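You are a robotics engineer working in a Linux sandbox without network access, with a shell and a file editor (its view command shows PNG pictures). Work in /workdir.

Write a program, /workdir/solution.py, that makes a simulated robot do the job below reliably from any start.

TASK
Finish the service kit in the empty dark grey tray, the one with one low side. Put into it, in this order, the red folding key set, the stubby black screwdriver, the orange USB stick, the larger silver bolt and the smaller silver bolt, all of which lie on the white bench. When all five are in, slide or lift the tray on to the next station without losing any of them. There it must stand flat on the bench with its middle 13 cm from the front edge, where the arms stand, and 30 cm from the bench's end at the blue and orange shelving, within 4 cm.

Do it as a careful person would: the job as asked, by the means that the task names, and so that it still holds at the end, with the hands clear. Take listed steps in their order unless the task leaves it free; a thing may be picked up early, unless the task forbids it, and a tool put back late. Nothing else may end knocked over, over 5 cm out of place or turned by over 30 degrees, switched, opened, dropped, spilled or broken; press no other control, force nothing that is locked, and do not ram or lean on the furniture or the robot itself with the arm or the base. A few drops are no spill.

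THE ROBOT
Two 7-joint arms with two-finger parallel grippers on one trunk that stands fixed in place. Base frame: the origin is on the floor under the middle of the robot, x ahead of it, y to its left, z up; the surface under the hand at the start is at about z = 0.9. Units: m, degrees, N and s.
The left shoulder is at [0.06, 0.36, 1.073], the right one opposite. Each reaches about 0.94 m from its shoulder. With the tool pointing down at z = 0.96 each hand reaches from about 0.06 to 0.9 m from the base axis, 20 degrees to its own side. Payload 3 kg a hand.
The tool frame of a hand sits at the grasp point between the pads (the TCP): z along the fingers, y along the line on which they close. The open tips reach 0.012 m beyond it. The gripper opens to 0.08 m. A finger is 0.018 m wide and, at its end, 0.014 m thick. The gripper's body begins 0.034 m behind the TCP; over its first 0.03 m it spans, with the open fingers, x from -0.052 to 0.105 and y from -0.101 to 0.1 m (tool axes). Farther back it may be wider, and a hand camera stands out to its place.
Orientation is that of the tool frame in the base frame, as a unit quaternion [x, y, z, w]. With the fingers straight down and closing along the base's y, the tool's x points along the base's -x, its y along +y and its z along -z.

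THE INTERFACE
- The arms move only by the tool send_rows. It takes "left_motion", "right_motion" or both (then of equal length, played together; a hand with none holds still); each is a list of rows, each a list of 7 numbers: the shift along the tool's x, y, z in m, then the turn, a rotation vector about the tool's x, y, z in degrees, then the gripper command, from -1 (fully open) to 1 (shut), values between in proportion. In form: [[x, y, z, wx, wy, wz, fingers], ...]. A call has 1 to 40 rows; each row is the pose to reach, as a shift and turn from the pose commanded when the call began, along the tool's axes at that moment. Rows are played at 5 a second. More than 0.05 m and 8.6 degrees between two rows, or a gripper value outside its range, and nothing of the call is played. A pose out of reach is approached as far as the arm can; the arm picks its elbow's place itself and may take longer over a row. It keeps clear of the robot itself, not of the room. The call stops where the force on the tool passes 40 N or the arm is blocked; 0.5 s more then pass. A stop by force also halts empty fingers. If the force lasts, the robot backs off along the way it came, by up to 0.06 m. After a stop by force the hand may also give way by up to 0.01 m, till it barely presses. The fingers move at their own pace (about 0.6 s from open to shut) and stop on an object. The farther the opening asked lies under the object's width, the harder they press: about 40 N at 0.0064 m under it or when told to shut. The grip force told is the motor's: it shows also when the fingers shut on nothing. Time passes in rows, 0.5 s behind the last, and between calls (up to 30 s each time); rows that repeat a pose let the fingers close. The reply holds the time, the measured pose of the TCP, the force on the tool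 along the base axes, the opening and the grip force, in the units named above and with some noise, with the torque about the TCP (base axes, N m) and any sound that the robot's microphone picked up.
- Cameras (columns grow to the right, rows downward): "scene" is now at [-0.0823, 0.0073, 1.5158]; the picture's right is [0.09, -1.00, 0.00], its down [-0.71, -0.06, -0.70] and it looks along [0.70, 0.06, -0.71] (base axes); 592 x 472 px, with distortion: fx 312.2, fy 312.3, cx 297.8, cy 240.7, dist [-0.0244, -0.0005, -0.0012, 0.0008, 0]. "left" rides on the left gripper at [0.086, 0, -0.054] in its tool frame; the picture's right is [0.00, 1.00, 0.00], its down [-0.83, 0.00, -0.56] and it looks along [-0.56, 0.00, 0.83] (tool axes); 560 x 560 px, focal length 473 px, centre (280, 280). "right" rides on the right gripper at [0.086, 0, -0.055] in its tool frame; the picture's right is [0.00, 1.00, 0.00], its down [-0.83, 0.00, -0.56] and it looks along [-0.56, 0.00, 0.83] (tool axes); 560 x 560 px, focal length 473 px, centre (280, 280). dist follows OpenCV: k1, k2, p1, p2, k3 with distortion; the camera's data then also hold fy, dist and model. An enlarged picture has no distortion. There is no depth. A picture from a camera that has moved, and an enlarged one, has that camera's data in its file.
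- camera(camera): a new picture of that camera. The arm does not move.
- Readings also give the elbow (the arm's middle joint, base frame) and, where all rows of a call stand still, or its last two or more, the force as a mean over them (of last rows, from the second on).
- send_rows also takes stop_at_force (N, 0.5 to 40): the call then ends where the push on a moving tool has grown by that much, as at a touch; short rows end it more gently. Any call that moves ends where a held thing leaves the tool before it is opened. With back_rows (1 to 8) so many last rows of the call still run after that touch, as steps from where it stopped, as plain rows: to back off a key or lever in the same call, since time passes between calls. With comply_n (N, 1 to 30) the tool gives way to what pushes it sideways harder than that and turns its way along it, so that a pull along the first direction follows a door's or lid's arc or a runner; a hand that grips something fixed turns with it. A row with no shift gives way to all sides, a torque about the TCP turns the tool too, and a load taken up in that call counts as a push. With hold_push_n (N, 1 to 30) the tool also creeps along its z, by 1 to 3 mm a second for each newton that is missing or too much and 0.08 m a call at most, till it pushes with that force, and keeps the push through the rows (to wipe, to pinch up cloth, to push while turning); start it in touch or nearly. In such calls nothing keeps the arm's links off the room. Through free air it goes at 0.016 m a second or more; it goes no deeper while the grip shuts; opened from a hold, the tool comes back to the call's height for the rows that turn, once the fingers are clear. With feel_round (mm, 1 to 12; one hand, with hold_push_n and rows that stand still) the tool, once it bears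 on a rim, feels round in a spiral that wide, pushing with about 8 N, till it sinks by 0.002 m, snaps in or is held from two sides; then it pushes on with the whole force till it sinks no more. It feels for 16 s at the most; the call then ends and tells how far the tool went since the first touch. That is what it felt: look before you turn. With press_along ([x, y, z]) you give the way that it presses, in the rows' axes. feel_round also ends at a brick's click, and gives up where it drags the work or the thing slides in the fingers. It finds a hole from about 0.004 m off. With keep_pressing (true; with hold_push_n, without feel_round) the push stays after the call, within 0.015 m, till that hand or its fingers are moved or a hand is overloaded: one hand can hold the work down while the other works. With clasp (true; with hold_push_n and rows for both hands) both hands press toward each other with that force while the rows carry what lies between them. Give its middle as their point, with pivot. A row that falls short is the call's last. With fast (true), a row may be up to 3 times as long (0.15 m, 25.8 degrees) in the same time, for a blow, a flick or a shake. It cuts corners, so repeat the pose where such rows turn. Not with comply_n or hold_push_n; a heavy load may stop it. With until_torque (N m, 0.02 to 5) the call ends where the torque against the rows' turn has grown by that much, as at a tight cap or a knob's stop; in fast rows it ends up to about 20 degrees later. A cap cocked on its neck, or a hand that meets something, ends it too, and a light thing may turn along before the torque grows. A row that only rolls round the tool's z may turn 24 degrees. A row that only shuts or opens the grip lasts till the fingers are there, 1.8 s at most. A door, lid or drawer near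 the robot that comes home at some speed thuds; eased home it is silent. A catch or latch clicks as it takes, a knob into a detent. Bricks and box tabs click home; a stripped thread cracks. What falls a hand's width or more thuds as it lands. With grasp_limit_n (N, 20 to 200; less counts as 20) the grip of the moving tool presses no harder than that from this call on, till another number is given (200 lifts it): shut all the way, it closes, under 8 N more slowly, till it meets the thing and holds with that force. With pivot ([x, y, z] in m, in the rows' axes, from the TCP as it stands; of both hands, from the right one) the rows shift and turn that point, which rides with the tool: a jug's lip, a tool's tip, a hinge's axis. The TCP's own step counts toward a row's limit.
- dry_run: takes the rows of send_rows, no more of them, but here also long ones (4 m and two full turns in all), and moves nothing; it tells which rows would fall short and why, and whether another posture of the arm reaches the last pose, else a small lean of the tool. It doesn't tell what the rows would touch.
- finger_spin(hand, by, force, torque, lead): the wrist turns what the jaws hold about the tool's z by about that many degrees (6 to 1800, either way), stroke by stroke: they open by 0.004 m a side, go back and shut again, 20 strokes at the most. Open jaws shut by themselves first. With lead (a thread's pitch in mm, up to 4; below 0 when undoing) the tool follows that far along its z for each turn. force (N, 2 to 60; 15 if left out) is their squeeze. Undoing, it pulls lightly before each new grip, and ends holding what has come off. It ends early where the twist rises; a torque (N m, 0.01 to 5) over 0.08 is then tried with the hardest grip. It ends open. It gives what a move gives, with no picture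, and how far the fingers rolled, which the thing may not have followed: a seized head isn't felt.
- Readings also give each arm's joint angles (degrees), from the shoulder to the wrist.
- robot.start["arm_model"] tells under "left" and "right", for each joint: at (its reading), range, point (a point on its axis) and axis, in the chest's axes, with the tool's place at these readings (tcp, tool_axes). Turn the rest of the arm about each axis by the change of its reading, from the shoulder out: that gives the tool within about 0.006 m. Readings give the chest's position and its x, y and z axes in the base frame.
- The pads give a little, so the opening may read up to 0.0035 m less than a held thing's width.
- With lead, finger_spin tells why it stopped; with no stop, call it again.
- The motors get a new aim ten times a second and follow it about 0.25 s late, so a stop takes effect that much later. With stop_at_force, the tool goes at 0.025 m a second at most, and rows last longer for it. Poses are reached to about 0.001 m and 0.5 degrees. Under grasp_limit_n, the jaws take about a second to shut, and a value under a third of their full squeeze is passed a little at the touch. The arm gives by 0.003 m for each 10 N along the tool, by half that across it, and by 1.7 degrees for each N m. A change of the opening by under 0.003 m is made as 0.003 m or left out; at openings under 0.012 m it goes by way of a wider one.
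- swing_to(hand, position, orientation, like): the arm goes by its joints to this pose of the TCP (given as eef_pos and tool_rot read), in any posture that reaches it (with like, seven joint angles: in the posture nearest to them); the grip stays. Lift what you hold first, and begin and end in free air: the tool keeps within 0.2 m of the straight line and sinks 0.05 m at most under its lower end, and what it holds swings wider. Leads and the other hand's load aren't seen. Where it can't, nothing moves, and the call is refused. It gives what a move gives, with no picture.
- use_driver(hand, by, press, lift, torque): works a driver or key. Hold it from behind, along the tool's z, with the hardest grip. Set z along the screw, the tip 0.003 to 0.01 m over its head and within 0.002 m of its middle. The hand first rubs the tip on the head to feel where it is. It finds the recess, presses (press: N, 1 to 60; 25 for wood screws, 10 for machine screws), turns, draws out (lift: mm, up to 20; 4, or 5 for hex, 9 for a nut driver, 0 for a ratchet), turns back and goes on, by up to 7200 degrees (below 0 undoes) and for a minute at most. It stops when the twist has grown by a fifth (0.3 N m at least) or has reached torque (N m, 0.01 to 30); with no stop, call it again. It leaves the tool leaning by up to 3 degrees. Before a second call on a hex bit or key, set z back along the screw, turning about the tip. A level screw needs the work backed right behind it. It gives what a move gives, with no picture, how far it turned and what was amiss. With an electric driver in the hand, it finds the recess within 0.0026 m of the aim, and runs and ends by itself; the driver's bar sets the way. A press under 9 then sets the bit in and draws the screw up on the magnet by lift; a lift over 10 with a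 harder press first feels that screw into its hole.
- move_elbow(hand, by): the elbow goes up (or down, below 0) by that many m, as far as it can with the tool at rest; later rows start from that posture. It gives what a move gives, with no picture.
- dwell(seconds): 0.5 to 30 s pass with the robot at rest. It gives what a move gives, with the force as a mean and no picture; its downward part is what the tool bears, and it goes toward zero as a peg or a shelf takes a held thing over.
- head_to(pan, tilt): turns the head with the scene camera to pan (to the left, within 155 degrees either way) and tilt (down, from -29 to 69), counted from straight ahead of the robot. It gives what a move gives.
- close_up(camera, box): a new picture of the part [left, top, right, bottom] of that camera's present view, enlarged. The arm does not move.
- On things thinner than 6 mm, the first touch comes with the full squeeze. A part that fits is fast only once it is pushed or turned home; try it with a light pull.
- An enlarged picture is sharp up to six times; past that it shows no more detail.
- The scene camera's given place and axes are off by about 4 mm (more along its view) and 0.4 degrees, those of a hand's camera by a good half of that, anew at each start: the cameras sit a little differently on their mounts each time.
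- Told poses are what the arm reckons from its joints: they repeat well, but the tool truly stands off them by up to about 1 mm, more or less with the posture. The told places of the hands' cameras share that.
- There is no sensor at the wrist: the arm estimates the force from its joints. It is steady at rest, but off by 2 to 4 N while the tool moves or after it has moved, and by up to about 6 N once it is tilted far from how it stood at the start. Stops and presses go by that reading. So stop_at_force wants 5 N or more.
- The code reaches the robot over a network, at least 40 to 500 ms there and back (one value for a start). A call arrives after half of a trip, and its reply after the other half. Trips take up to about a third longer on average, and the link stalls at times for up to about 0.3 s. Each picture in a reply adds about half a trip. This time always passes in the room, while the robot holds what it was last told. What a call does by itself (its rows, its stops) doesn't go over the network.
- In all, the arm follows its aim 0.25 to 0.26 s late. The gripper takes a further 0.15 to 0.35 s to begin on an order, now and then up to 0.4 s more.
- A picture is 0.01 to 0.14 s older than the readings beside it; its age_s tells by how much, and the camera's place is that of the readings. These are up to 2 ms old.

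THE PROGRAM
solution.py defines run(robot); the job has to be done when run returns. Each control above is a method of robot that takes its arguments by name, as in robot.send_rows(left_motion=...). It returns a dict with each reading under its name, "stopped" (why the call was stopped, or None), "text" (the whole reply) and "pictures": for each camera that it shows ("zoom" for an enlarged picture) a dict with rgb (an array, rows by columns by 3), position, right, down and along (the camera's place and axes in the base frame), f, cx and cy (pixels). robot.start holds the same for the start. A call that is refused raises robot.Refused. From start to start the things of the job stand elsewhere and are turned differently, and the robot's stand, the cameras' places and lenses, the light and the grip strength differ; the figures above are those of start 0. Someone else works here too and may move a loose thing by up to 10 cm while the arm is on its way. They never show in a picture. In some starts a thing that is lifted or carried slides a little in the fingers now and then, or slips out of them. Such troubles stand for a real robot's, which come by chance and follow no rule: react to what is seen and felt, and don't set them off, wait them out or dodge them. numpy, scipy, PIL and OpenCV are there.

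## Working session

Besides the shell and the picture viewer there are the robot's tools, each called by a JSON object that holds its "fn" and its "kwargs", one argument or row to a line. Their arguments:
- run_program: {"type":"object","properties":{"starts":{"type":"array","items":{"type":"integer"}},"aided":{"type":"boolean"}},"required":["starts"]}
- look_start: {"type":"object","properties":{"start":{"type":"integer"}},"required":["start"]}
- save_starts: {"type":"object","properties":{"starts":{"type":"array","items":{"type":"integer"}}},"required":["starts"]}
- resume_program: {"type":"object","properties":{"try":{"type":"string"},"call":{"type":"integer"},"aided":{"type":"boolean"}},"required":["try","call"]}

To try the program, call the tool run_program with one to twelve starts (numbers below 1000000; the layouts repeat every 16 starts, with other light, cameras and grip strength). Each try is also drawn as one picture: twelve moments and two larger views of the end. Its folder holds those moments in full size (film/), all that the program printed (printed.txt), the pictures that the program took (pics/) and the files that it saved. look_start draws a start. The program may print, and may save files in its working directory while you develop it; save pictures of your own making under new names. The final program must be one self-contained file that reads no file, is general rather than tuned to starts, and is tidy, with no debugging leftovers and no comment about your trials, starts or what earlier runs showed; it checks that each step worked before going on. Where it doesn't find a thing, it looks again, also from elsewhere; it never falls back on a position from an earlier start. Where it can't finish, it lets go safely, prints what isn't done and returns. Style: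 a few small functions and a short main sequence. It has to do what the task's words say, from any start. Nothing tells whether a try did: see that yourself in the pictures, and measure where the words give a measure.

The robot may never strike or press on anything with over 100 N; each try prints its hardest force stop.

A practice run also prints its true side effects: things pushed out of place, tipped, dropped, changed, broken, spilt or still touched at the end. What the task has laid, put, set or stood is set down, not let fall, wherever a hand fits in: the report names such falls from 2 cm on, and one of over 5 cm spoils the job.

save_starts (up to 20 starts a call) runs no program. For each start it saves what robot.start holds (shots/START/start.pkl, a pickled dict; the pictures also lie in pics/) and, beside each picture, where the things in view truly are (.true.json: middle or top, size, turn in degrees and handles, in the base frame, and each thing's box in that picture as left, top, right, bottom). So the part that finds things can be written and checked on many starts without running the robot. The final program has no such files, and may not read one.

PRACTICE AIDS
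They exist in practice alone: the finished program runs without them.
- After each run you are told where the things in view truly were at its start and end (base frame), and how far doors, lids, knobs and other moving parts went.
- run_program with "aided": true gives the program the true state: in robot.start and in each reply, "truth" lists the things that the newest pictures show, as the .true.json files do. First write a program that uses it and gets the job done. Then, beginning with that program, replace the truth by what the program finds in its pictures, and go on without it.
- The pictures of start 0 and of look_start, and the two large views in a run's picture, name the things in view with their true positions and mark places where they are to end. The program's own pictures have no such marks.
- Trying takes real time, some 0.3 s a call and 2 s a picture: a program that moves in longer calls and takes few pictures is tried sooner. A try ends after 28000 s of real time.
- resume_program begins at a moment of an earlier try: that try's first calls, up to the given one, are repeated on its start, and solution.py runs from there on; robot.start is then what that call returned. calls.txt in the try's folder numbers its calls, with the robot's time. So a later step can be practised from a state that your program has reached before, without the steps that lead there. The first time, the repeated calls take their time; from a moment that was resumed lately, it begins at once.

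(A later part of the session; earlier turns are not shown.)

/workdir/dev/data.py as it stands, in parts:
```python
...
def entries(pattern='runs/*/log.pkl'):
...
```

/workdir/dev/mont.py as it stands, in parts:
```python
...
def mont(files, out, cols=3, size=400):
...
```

View /tmp/a.png

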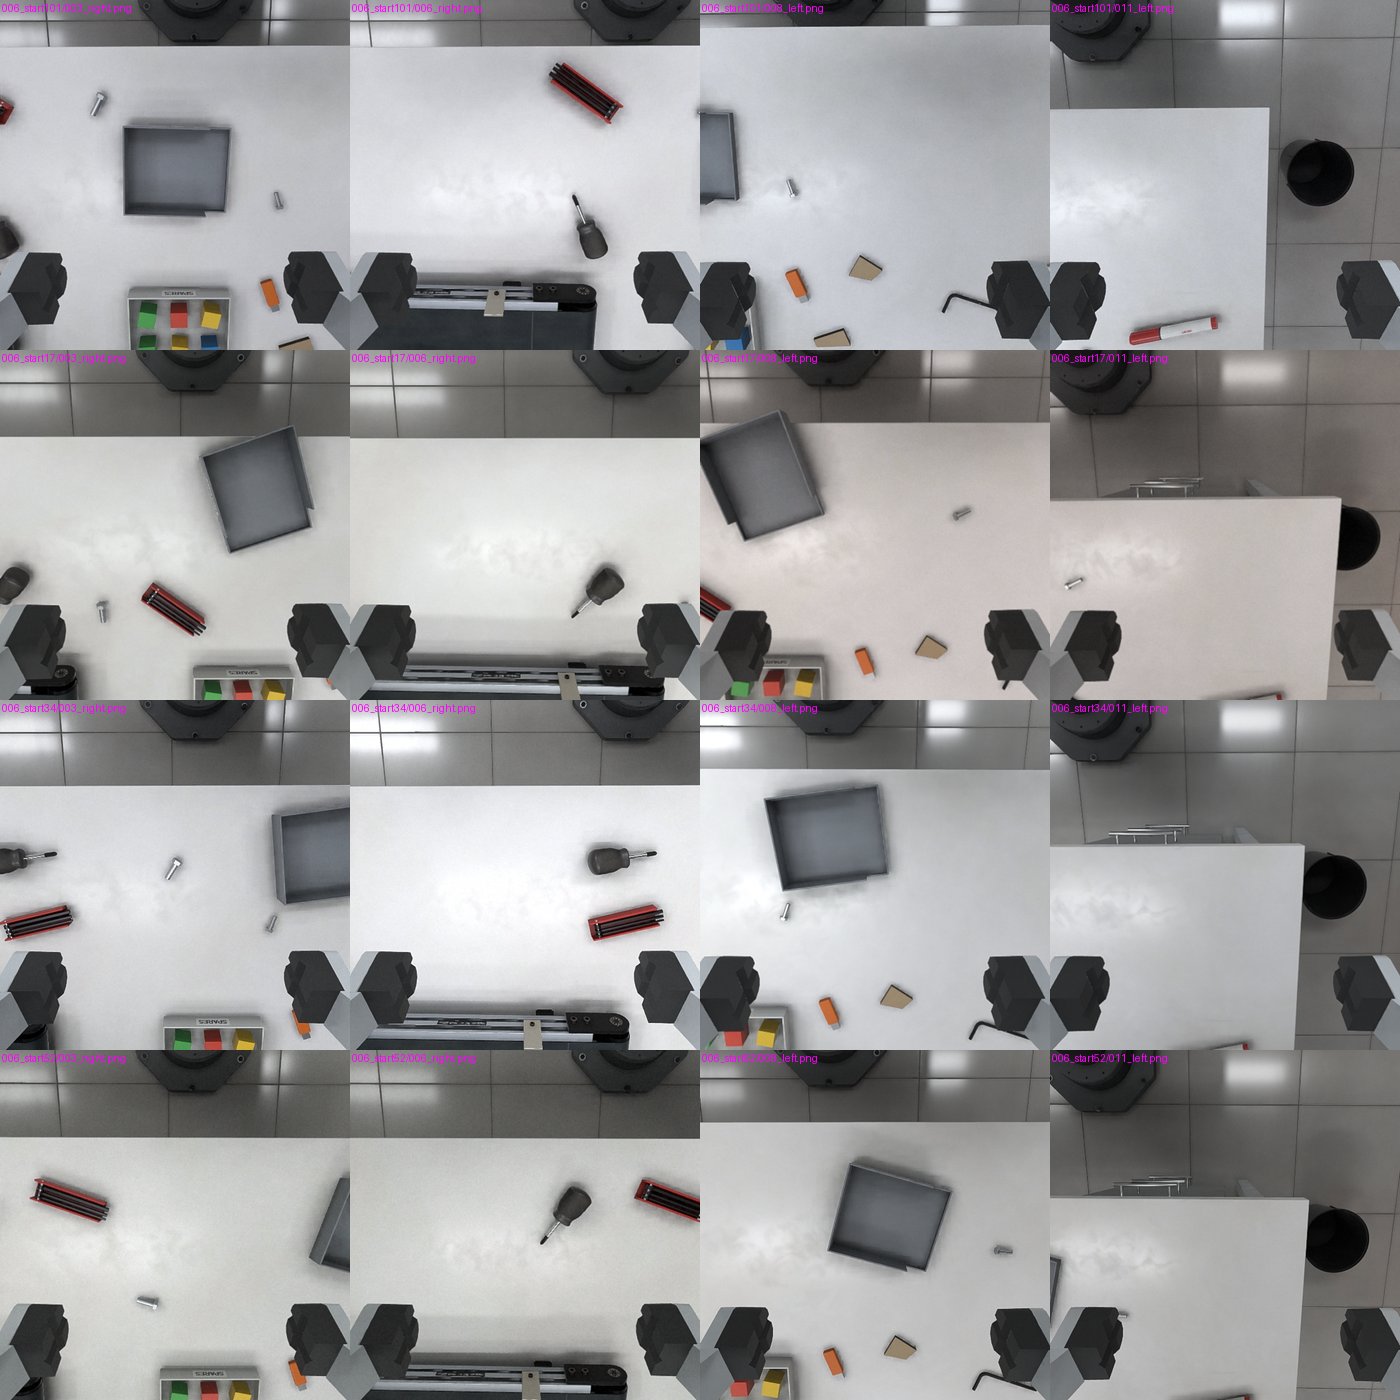

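```bash
cd /workdir && cat dev/core.py
```

```text
"""Pack five things into the grey tray, then slide the tray on to the next station.

Lengths are in m and angles in rad. A pose is (x, y, yaw) on the bench; heights count from its top.
"""
from dataclasses import dataclass
from itertools import product

import cv2
import numpy as np
from scipy.spatial.transform import Rotation

MM, DEG = 0.001, np.pi / 180
BENCH_Z = 0.9
STATION = (0.13, -0.30)
TIP = 12 * MM
FLOOR = 2.5 * MM
INNER = np.array([67.5, 56.5]) * MM
CARRY = 46 * MM
HOVER = 85 * MM
MARGINS = (1, 3, 5, 7)
RELIEF = 420


class GiveUp(Exception):
    """The job cannot be finished."""


@dataclass(eq=False)
class Thing:
    name: str
    parts: np.ndarray
    holds: tuple = ()
    width: float = 0.0
    tips: float = 0.0
    slack: float = 0.0
    spot: tuple = ()
    pose: np.ndarray = None
    base: float = 0.0


def model(name, parts, holds=(), width=0, tips=0, slack=0, spot=()):
    return Thing(name, np.array(parts) * MM, tuple(h * MM for h in holds), width * MM, tips * MM, slack * MM, spot)


def make_things():
    tray = model('tray', [(-70, 40, 59, 0, 32), (40, 70, 59, 0, 11)])
    kit = [model('key set', [(-47.5, 47.5, 13, 0, 16), (47.5, 53.5, 9, 10, 14)], (0, -15, 15), 27, 3, 7, (-15, 0, 90)),
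           model('screwdriver', [(-47, -13, 17, 0, 33), (-13, 6, 14, 3, 31), (6, 47, 3, 15, 22)], (-27, -22), 34, 10, 4, (50, 0, 90)),
           model('USB stick', [(-27, 15, 9, 0, 8), (15, 27, 6, 2, 6)], (-4, -13, 5), 18, 1.5, 4, (-6, 0, 0)),
           model('larger bolt', [(-15.3, -10, 7.2, 0, 13), (-10, 15.3, 4, 1, 9)], (-8, -15), 15, 1.5, 3, (-4, 35, 90)),
           model('smaller bolt', [(-12.3, -8.3, 5.5, 0, 10), (-8.3, 12.3, 3, 1, 7)], (-5.5, -12), 11.5, 1.5, 2.5, (-4, 35, 90))]
    return tray, kit


# ---- geometry

def spin(xy, yaw):
    xy = np.asarray(xy, float)
    c, s = np.cos(yaw), np.sin(yaw)
    return np.stack([c * xy[..., 0] - s * xy[..., 1], s * xy[..., 0] + c * xy[..., 1]], -1)


def to_world(pose, xy):
    return spin(xy, pose[2]) + pose[:2]


def to_local(pose, xy):
    return spin(np.asarray(xy) - pose[:2], -pose[2])


def wrap(angle):
    return (angle + np.pi) % (2 * np.pi) - np.pi


def grid(*axes):
    return np.stack(np.meshgrid(*axes, indexing='ij'), -1).reshape(-1, len(axes))


def corners(u0, u1, v0, v1):
    return np.array([(u0, v0), (u1, v0), (u1, v1), (u0, v1)])


def outline(thing):
    return np.vstack([corners(u0, u1, -w, w) for u0, u1, w, _, _ in thing.parts])


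def tool_rotation(yaw, lean=0.0, roll=0.0):
    return Rotation.from_euler('ZYX', [yaw, np.pi + lean, roll])


# ---- arms

class Arm:
    def __init__(self, robot, name):
        self.robot, self.name, self.state = robot, name, robot.start
        self.side = 1 if name == 'left' else -1
        self.shoulder = np.add(robot.start['chest position'], robot.start['arm_model'][name]['point'][0]) - (0, 0, BENCH_Z)
        self.opening = self.read('grip_width')
        self.angles = np.zeros(3)

    def read(self, key):
        return self.state[f'{self.name}_{key}']

    @property
    def position(self):
        return np.array(self.read('eef_pos')) - (0, 0, BENCH_Z)

    def bearing(self, point):
        return np.arctan2(point[1] - self.shoulder[1], point[0] - self.shoulder[0])

    def unwound(self, point, yaw):
        middle = self.bearing(point) - self.side * 45 * DEG
        return middle + wrap(yaw - middle)

    def reaches(self, point, angles):
        offset = self.unwound(point, angles[0]) - self.bearing(point)
        axis = tool_rotation(*angles).apply((0, 0, 1))
        flange = np.asarray(point) - 0.207 * axis - self.shoulder
        along = flange @ axis
        stretch = np.hypot(np.linalg.norm(flange - along * axis) - 0.088, along)
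        return 0.3 < stretch < 0.708 and -190 * DEG < self.side * offset < 100 * DEG

    def move(self, point=None, angles=None, opening=None, step=0.04, rest=1, **options):
        start, facing = self.position, Rotation.from_quat(self.read('tool_rot'))
        point = start if point is None else np.asarray(point, float)
        angles = self.angles if angles is None else np.array([self.unwound(point, angles[0]), *angles[1:]])
        self.opening = self.opening if opening is None else opening
        count = max(np.linalg.norm(point - start) / step, np.abs(angles - self.angles).sum() / (7.5 * DEG))
        shares = [*np.linspace(0, 1, int(count) + 2)[1:], *[1.0] * rest]
        first, grip = self.angles, float(np.clip(1 - self.opening / 0.04, -1, 1))
        for at in range(0, len(shares), 40):
            here, back = self.position, Rotation.from_quat(self.read('tool_rot')).inv()
            rows = [[*back.apply(start + s * (point - start) - here).tolist(),
                     *(back * tool_rotation(*(first + s * (angles - first)))).as_rotvec(degrees=True).tolist(), grip]
                    for s in shares[at:at + 40]]
            self.state = self.robot.send_rows(**{f'{self.name}_motion': rows}, **options)
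            if self.state['stopped']:
                break
        yaw, lean, roll = (Rotation.from_quat(self.read('tool_rot')) * tool_rotation(0).inv()).as_euler('ZYX')
        self.angles = np.array([self.unwound(self.position, yaw), lean, -roll]) if self.state['stopped'] else angles
        return not self.state['stopped']

    def rise(self, height, **options):
        x, y, z = self.position
        return z > height - 5 * MM or self.move((x, y, height), **options)

    def lower(self, point):
        return self.move(point, step=3 * MM, stop_at_force=7)

    def picture(self):
        return self.robot.camera(camera=self.name)['pictures'][self.name]


# ---- clearance

def hand_points(opening):
    fingers = [(x, side * (opening / 2 + y), z) for side in (-1, 1) for x in np.linspace(-9, 9, 5) * MM
               for y, z in np.array([(0, 12), (4.7, 12), (9.3, 12), (14, 12), (16, -3), (21, -15), (26, -24)]) * MM]
    body = grid(np.linspace(-32, 32, 3), np.linspace(-102, 102, 13), [-34]) * MM
    camera = grid((-52, 70, 88, 105), (-20, 0, 20), [-36]) * MM
    return np.vstack([fingers, body, camera])


def underside(thing):
    return np.vstack([grid(np.linspace(u0, u1, int((u1 - u0) / (4 * MM)) + 2), np.linspace(-w, w, 3), [z0])
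                      for u0, u1, w, z0, _ in thing.parts])


def blocks(thing, tray):
    if thing is not tray:
        return [(corners(u0, u1, -w, w), thing.base + z1) for u0, u1, w, _, z1 in thing.parts]
    (_, step, side, _, high), (_, end, _, _, low) = tray.parts
    u, v = INNER
    return [(corners(-end, end, -side, side), FLOOR), (corners(u, end, -side, side), low), (corners(-end, -u, -side, side), high),
            *[(corners(-end, last, s * v, s * side), top) for s in (-1, 1) for last, top in ((end, low), (step, high))]]


class Relief:
    def __init__(self, job, centre, without):
        self.origin = np.asarray(centre[:2]) - RELIEF / 2 * MM
        shapes = [(to_world(t.pose, shape), top) for t in [job.tray, *job.kit] if t is not without and t.pose is not None
                  for shape, top in blocks(t, job.tray)]
        heights = np.zeros((RELIEF, RELIEF), np.float32)
        for shape, top in sorted(shapes + job.clutter, key=lambda block: block[1]):
            cv2.fillPoly(heights, [np.int32(np.round((shape - self.origin) / MM))], float(top))
        self.layers = np.stack([cv2.dilate(heights, cv2.getStructuringElement(cv2.MORPH_ELLIPSE, (2 * m + 1,) * 2))
                                for m in MARGINS])

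    def lift(self, points):
        cell = np.clip(np.int32(np.round((points[..., :2] - self.origin) / MM)), 0, RELIEF - 1)
        return np.maximum((self.layers[:, cell[..., 1], cell[..., 0]] - points[..., 2]).max(-1), 0)


@dataclass
class Grasp:
    cost: float
    arm: Arm
    point: np.ndarray
    angles: np.ndarray
    opening: float
    width: float
    held: np.ndarray
    key: tuple


def plan_grasp(job, thing, arms, tried):
    relief, best = Relief(job, thing.pose, thing), None
    first, last = thing.parts[0, 0], thing.parts[-1, 1]
    grips = [(turn, hold, thing.width, abs(hold - thing.holds[0]) * 0.1) for turn in (0, 180) for hold in thing.holds]
    if last - first < 0.06:
        grips += [(turn, (first + last) / 2, last - first, 5 * MM) for turn in (90, 270)]
    for arm, (turn, hold, width, cost), skew, lean, roll in product(arms, grips, (0, -15, 15), (0, -10, 10, -20, 20, 30), (0, -8, 8, -15, 15)):
        key = (arm.name, turn, hold, skew, lean, roll)
        angles = np.array([thing.pose[2] + (turn + skew) * DEG, lean * DEG, roll * DEG])
        cost += (abs(skew) * 0.25 + abs(lean) * 0.15 + abs(roll) * 0.2 + 4 * tried.count(key)) * MM
        if best and cost > best.cost:
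            continue
        rotation, opening = tool_rotation(*angles), min(width + (12 + abs(skew) * 0.3) * MM, 0.08)
        point = np.append(to_world(thing.pose, (hold, 0)), thing.base + thing.tips + TIP)
        point[:2] -= (rotation.apply((0, 0, TIP / 2)))[:2]
        if not (arm.reaches(point, angles) and arm.reaches((*point[:2], HOVER), angles)):
            continue
        lift = relief.lift(point + rotation.apply(hand_points(opening)) - (0, 0, 1.2 * MM))
        cost += lift.mean() + 5 * max(lift[0] - thing.slack, 0) + abs(wrap(angles[0] - arm.bearing(point))) * MM
        if not best or cost < best.cost:
            point[2] += min(lift[0], thing.slack)
            held = np.array([*spin((-hold, 0), -turn * DEG), -turn * DEG])
            best = Grasp(cost, arm, point, angles, opening, width, held, key)
    return best


def plan_slot(job, thing, grasp):
    tray, arm = job.tray, grasp.arm
    relief, depth = Relief(job, tray.pose, thing), grasp.point[2] - thing.base
    below = underside(thing)
    points = np.vstack([np.column_stack([to_world(grasp.held, below[:, :2]), below[:, 2]]),
                        tool_rotation(0).apply(hand_points(grasp.width + 5 * MM)[:70]) + (0, 0, depth)]) + (0, 0, FLOOR)
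    spots, best = grid(np.arange(-60, 61, 2), np.arange(-50, 51, 2)) * MM, (np.inf, None, 0)
    for turn in range(0, 360, 15):
        yaw = turn * DEG - grasp.held[2]
        if abs(wrap(tray.pose[2] + yaw - arm.bearing(tray.pose) + arm.side * 5 * DEG)) > 90 * DEG:
            continue
        room = (INNER - np.abs(spots[:, None] + spin(to_world(grasp.held, outline(thing)), yaw))).min((1, 2))
        free = spots[room > 2.5 * MM]
        if not len(free):
            continue
        places = np.column_stack([to_world(tray.pose, free), np.zeros(len(free))])
        lift = relief.lift(places[:, None] + np.column_stack([spin(points[:, :2], tray.pose[2] + yaw), points[:, 2]]))
        u, v = (free + spin(grasp.held[:2], yaw)).T
        astray = np.hypot(u - thing.spot[0] * MM, abs(v) - thing.spot[1] * MM) + np.ptp(below[:, 0]) * abs(np.sin((turn - thing.spot[2]) * DEG))
        cost = lift.mean(0) + 0.1 * astray + 0.5 * np.maximum(8 * MM - room[room > 2.5 * MM], 0)
        i = cost.argmin()
        if cost[i] < best[0]:
            best = (cost[i], np.array([*free[i], yaw]), lift[:, i])
    return best[1:]


# ---- the job

class Job:
    def __init__(self, robot):
        self.arms = [Arm(robot, 'left'), Arm(robot, 'right')]
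        self.tray, self.kit = make_things()
        self.bench, self.clutter = None, []

    def use(self, arm):
        for other in self.arms:
            if other is not arm and other.side * other.position[1] < 0.39:
                other.rise(0.12)
                other.move((0.42, other.side * 0.44, 0.3), (0, 0, 0))

    def view(self, arm, x, y, height=0.4):
        angles = (0, 22 * DEG, 0)
        self.use(arm)
        arm.rise(0.12)
        arm.move(np.array([x, y, height]) - tool_rotation(*angles).apply((0.086, 0, -0.054)), angles, 0.08)
        self.look(arm, 'survey')

    def survey(self):
        left, right = self.arms
        self.view(right, 0.5, -0.08)
        self.view(right, 0.5, -0.42)
        self.view(left, 0.52, 0.18)
        self.view(left, 0.42, 0.52)

    def packed(self, thing):
        return (np.abs(to_local(self.tray.pose, to_world(thing.pose, outline(thing)))) < INNER + 3 * MM).all()

    def pick(self, thing, tried):
        direct = [a for a in self.arms if np.linalg.norm(self.tray.pose[:2] - a.shoulder[:2]) < 0.745]
        for _ in range(4):
            before = thing.pose.copy()
            grasp = plan_grasp(self, thing, direct, tried)
            if not grasp or grasp.cost > 12 * MM:
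                grasp = plan_grasp(self, thing, self.arms, tried)
            print('  grasp', thing.name, grasp.key, round(grasp.cost * 1000, 1), np.round(grasp.point, 4))
            arm = grasp.arm
            if np.linalg.norm(arm.position - (*grasp.point[:2], HOVER)) < 6 * MM and abs(wrap(arm.angles - grasp.angles)).max() < 6 * DEG:
                break
            self.use(arm)
            arm.rise(HOVER)
            if np.linalg.norm(arm.position[:2] - grasp.point[:2]) > 0.1:
                arm.move((*(grasp.point[:2] + 0.1 * (arm.position[:2] - grasp.point[:2])), 0.12), grasp.angles, grasp.opening, rest=0)
            arm.move((*grasp.point[:2], HOVER), grasp.angles, grasp.opening)
            self.look(arm, 'hover ' + thing.name)
        tried.append(grasp.key)
        arm.move(grasp.point + (0, 0, 36 * MM), grasp.angles, grasp.opening, step=0.02)
        if not arm.lower(grasp.point):
            print('  touch at', arm.position - grasp.point)
            arm.move(arm.position + (0, 0, 1 * MM))
        grasp.point = arm.position
        arm.move(opening=0, rest=3)
        print('  width', arm.read('grip_width'), arm.read('grip_force'), arm.position)
        if arm.read('grip_width') < 4 * MM:
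            arm.move(opening=grasp.opening, rest=2)
            arm.rise(HOVER)
            return None
        grasp.width = arm.read('grip_width') + 2 * MM
        return grasp

    def put(self, thing, grasp):
        arm, tray = grasp.arm, self.tray
        depth = grasp.point[2] - thing.base
        if not arm.rise(depth + CARRY, step=0.012):
            return False
        if np.linalg.norm(tray.pose[:2] - arm.shoulder[:2]) > 0.745:
            spot, angles, floor = np.array([0.52, -0.04]), (arm.angles[0], 0, 0), 0
            if not arm.move((*spot, depth + CARRY), angles, step=0.025):
                return False
        else:
            floor = FLOOR
            slot, lift = plan_slot(self, thing, grasp)
            print('  slot', np.round(slot * [1000, 1000, 1 / DEG]), np.round(lift * 1000, 1))
            for _ in range(3):
                spot, angles = to_world(tray.pose, slot[:2]), (tray.pose[2] + slot[2], 0, 0)
                if np.linalg.norm(spot - arm.position[:2]) < 6 * MM:
                    break
                if not arm.move((*spot, depth + CARRY), angles, step=0.025):
                    return False
                self.look(arm, 'carry ' + thing.name, thing)
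        if not arm.move((*spot, depth + CARRY - 5 * MM), angles):
            return False
        if not arm.lower((*spot, depth + floor + 0.5 * MM)):
            print('  touch at', arm.position[2] - depth - floor)
        print('  width', arm.read('grip_width'))
        arm.move(opening=max(grasp.width + 4 * MM, 14 * MM), rest=2)
        arm.move(arm.position + (0, 0, 0.04), step=0.012, rest=0)
        back = arm.position[:2] if not floor else tray.pose[:2]
        arm.move((*back, 0.17), opening=0.08)
        self.look(arm, 'placed ' + thing.name)
        return True

    def pack(self, thing):
        tried = []
        for _ in range(6):
            if self.packed(thing):
                thing.base = FLOOR
                return
            grasp = self.pick(thing, tried)
            if grasp and not self.put(thing, grasp):
                print('  LOST', grasp.arm.state['stopped'], grasp.arm.position)
                grasp.arm.move(grasp.arm.position + (0, 0, 0.12), opening=0.08)
                self.look(grasp.arm, 'lost ' + thing.name)
            if grasp:
                tried = []
        raise GiveUp(thing.name)

    def make_room(self, thing):
        tray = self.tray
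        u, v = to_local(tray.pose, thing.pose[:2])
        start, end = to_world(tray.pose, [(u + 36 * MM, v), (44 * MM - INNER[0], v)])
        arm = min(self.arms, key=lambda a: np.linalg.norm(a.position[:2] - start))
        yaw = tray.pose[2] + np.pi / 2
        yaw += np.pi * (abs(wrap(yaw - arm.bearing(start) + arm.side * 5 * DEG)) > np.pi / 2)
        arm.move((*start, 0.05), (yaw, 0, 0), 0)
        if arm.lower((*start, FLOOR + TIP + 2.5 * MM)):
            arm.move((*end, FLOOR + TIP + 2.5 * MM), step=5 * MM)
            arm.move((*(end + 0.1 * (start - end)), 0.05))
        arm.move((*tray.pose[:2], 0.17), opening=0.08)
        self.look(arm, 'placed nudge')

    def slide(self):
        tray, arm = self.tray, self.arms[0]
        goal = to_world(self.bench, STATION)
        for _ in range(3):
            if np.linalg.norm(tray.pose[:2] - goal) < 0.01:
                return
            spot = to_world(tray.pose, (-68.7 * MM, 0))
            yaw = tray.pose[2] + np.pi / 2
            yaw += np.pi * (abs(wrap(yaw - arm.bearing(spot) + 5 * DEG)) > np.pi / 2)
            self.use(arm)
            arm.move((*spot, 0.14), (yaw, 0, 0), 0.024)
            self.look(arm, 'hover tray')
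            spot = to_world(tray.pose, (-68.7 * MM, 0))
            arm.move((*spot, 0.052))
            arm.lower((*spot, 0.032))
            arm.move(opening=0, rest=3)
            print('  wall', arm.read('grip_width'), arm.read('grip_force'), arm.read('wrist_force'))
            ok = arm.move((*(spot + goal - tray.pose[:2]), 0.032), step=0.012)
            print('  slid', ok, arm.state['stopped'], arm.read('grip_width'), arm.read('wrist_force'))
            arm.move(opening=0.02, rest=2)
            arm.rise(0.08)
            self.view(arm, goal[0] - 0.04, goal[1], 0.3)


def run(robot):
    job = Job(robot)
    job.survey()
    for thing in job.kit:
        job.pack(thing)
        if thing is job.kit[0]:
            job.make_room(thing)
    job.slide()
```

```bash
cd /workdir && cat dev/aid.py dev/data.py dev/mont.py; ls runs; ls shots/0 shots/0/pics
```

```text
# ---- DEV overlay (truth)
import pickle
NAMES = {'catch tray': 'tray', 'folding key set': 'key set', 'stubby screwdriver': 'screwdriver', 'usb stick': 'USB stick',
         'large bolt': 'larger bolt', 'small bolt': 'smaller bolt'}
LOG = []
np.set_printoptions(suppress=True)
def _look(self, arm, tag, held=None):
    reply = arm.robot.camera(camera=arm.name)
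    pic, truth = reply['pictures'][arm.name], reply['truth']
    LOG.append(dict(tag=tag, arm=arm.name, pic={k: v for k, v in pic.items() if k != 'rgb'}, truth=truth, time=arm.state['time'],
                    pos=arm.position, rot=arm.read('tool_rot'), width=arm.read('grip_width')))
    pickle.dump(LOG, open('log.pkl', 'wb'))
    print(tag, arm.state['time'])
    for t in truth:
        if t['name'] == 'bench front strip':
            self.bench = np.array([t['top'][0] - 0.135, t['top'][1] + 0.85, 0])
            self.clutter = [(to_world(self.bench, corners(0.32, 0.5, -1.6, -0.9)), 0.085)]
        for thing in [self.tray, *self.kit]:
            if NAMES.get(t['name']) == thing.name:
                pose = np.array([*t['centre'][:2], (t['yaw'] + 90 * (t['name'] == 'usb stick')) * DEG])
                if thing is held:
                    print('   in hand', np.round(1000 * spin(pose[:2] - arm.position[:2], -arm.angles[0]), 1), 'dz', round(1000 * (t['centre'][2] - BENCH_Z - arm.position[2]), 1),
                          'yaw', round(wrap(pose[2] - arm.angles[0]) / DEG), 'tilt', t['tilt'], t['foot_top_z'])
                    continue
                if thing.pose is not None and np.linalg.norm(pose[:2] - thing.pose[:2]) > 0.0025:
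                    print('   moved', thing.name, np.round(thing.pose * [1, 1, 1 / DEG], 3), '->', np.round(pose * [1, 1, 1 / DEG], 3), 'tilt', t['tilt'], t['foot_top_z'],
                          'in tray', np.round(1000 * to_local(self.tray.pose, pose[:2])), round(wrap(pose[2] - self.tray.pose[2]) / DEG))
                thing.pose = pose
Job.look = _look

_run = run
def run(robot):
    _run(robot)
    print(' ' * 3000)
import glob, pickle, numpy as np, cv2
NAMES = {'catch tray': 'tray', 'folding key set': 'key set', 'stubby screwdriver': 'screwdriver', 'usb stick': 'USB stick',
         'large bolt': 'larger bolt', 'small bolt': 'smaller bolt'}
def entries(pattern='runs/*/log.pkl'):
    for f in sorted(glob.glob('/workdir/' + pattern)):
        d = f[:-8]
        pics = [p for p in sorted(glob.glob(d + '/pics/*.png')) if '/000_' not in p]
        for e, p in zip(pickle.load(open(f, 'rb')), pics):
            e['file'] = p; e['run'] = d.split('/')[-1]
            e['true'] = {}
            for t in e.get('truth') or []:
                if t['name'] in NAMES:
                    e['true'][NAMES[t['name']]] = (np.array([*t['centre'][:2], np.radians(t['yaw'] + 90 * (t['name'] == 'usb stick'))]), t['centre'][2] - 0.9, t['tilt'])
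                if t['name'] == 'bench front strip':
                    e['true']['bench'] = (np.array([t['top'][0] - 0.135, t['top'][1] + 0.85, 0]), 0, 0)
            yield e
def picture(e):
    return dict(e['pic'], rgb=cv2.imread(e['file'])[:, :, ::-1].copy())
#!/usr/bin/env python3
import sys
from PIL import Image, ImageDraw
def mont(files, out, cols=3, size=400):
    rows=(len(files)+cols-1)//cols
    im=Image.new('RGB',(cols*size,rows*size))
    for i,f in enumerate(files):
        t=Image.open(f).convert('RGB') if isinstance(f,str) else Image.fromarray(f)
        s=size/max(t.size); t=t.resize((int(t.size[0]*s),int(t.size[1]*s)),Image.LANCZOS)
        if isinstance(f,str): ImageDraw.Draw(t).text((2,2),'/'.join(f.split('/')[-3::2]),fill=(255,0,255))
        im.paste(t,((i%cols)*size,(i//cols)*size))
    im.save(out)
if __name__=='__main__':
    mont(sys.argv[4:],sys.argv[1],int(sys.argv[2]),int(sys.argv[3]))
002_start0
003_start0
004_start0
004_start8
005_start8
006_start101
006_start17
006_start34
006_start52
006_start73
006_start94
007_start52
007_start8
shots/0:
pics
start.pkl

shots/0/pics:
000_left.json
000_left.png
000_left.true.json
000_right.json
000_right.png
000_right.true.json
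000_scene.json
000_scene.png
000_scene.true.json
```

```bash
cd /workdir && python3 -c "
import sys; sys.path.insert(0,'dev')
from data import *
from mont import mont
es=[e for e in entries() if e['run']=='006_start73']
for i,e in enumerate(es): print(i,e['tag'],e['arm'],np.round(e['pos'],3),e['file'][-14:])
print(es[0]['pic'])
mont([e['file'] for e in es[:12]],'/tmp/m1.png',4,400)
mont([e['file'] for e in es[12:]],'/tmp/m2.png',4,400)
"
```

```text
0 survey right [ 0.559 -0.08   0.317] /003_right.png
1 survey right [ 0.559 -0.42   0.318] /006_right.png
2 survey left [0.58  0.179 0.317] s/008_left.png
3 survey left [0.478 0.52  0.316] s/011_left.png
4 hover key set right [ 0.547 -0.016  0.085] /015_right.png
5 carry key set right [0.537 0.205 0.061] /023_right.png
6 placed key set right [0.54  0.206 0.171] /031_right.png
7 placed nudge right [0.54  0.206 0.171] /039_right.png
8 hover screwdriver right [ 0.522 -0.403  0.085] /043_right.png
9 hover screwdriver right [ 0.467 -0.433  0.085] /045_right.png
10 carry screwdriver right [0.589 0.199 0.066] /054_right.png
11 placed screwdriver right [0.538 0.209 0.169] /062_right.png
12 hover USB stick left [0.772 0.114 0.085] s/067_left.png
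13 carry USB stick left [0.522 0.198 0.059] s/075_left.png
14 placed USB stick left [0.54  0.207 0.17 ] s/083_left.png
15 hover larger bolt right [ 0.653 -0.072  0.085] /088_right.png
16 carry larger bolt right [0.545 0.232 0.058] /096_right.png
17 placed larger bolt right [0.539 0.207 0.17 ] /103_right.png
18 hover smaller bolt left [0.656 0.231 0.086] s/108_left.png
19 carry smaller bolt left [0.509 0.182 0.06 ] s/115_left.png
20 placed smaller bolt left [0.539 0.208 0.171] s/122_left.png
21 hover tray left [0.489 0.255 0.14 ] s/125_left.png
22 survey left [0.57  0.33  0.217] s/135_left.png
{'position': array([ 0.5005, -0.081 ,  1.2994]), 'right': array([ 7.e-04,  1.e+00, -6.e-04]), 'down': array([ 9.772e-01, -5.000e-04,  2.126e-01]), 'along': array([ 2.126e-01, -8.000e-04, -9.772e-01]), 'f': 472.7, 'cx': 280.0, 'cy': 280.0, 'age_s': 0.014}
```

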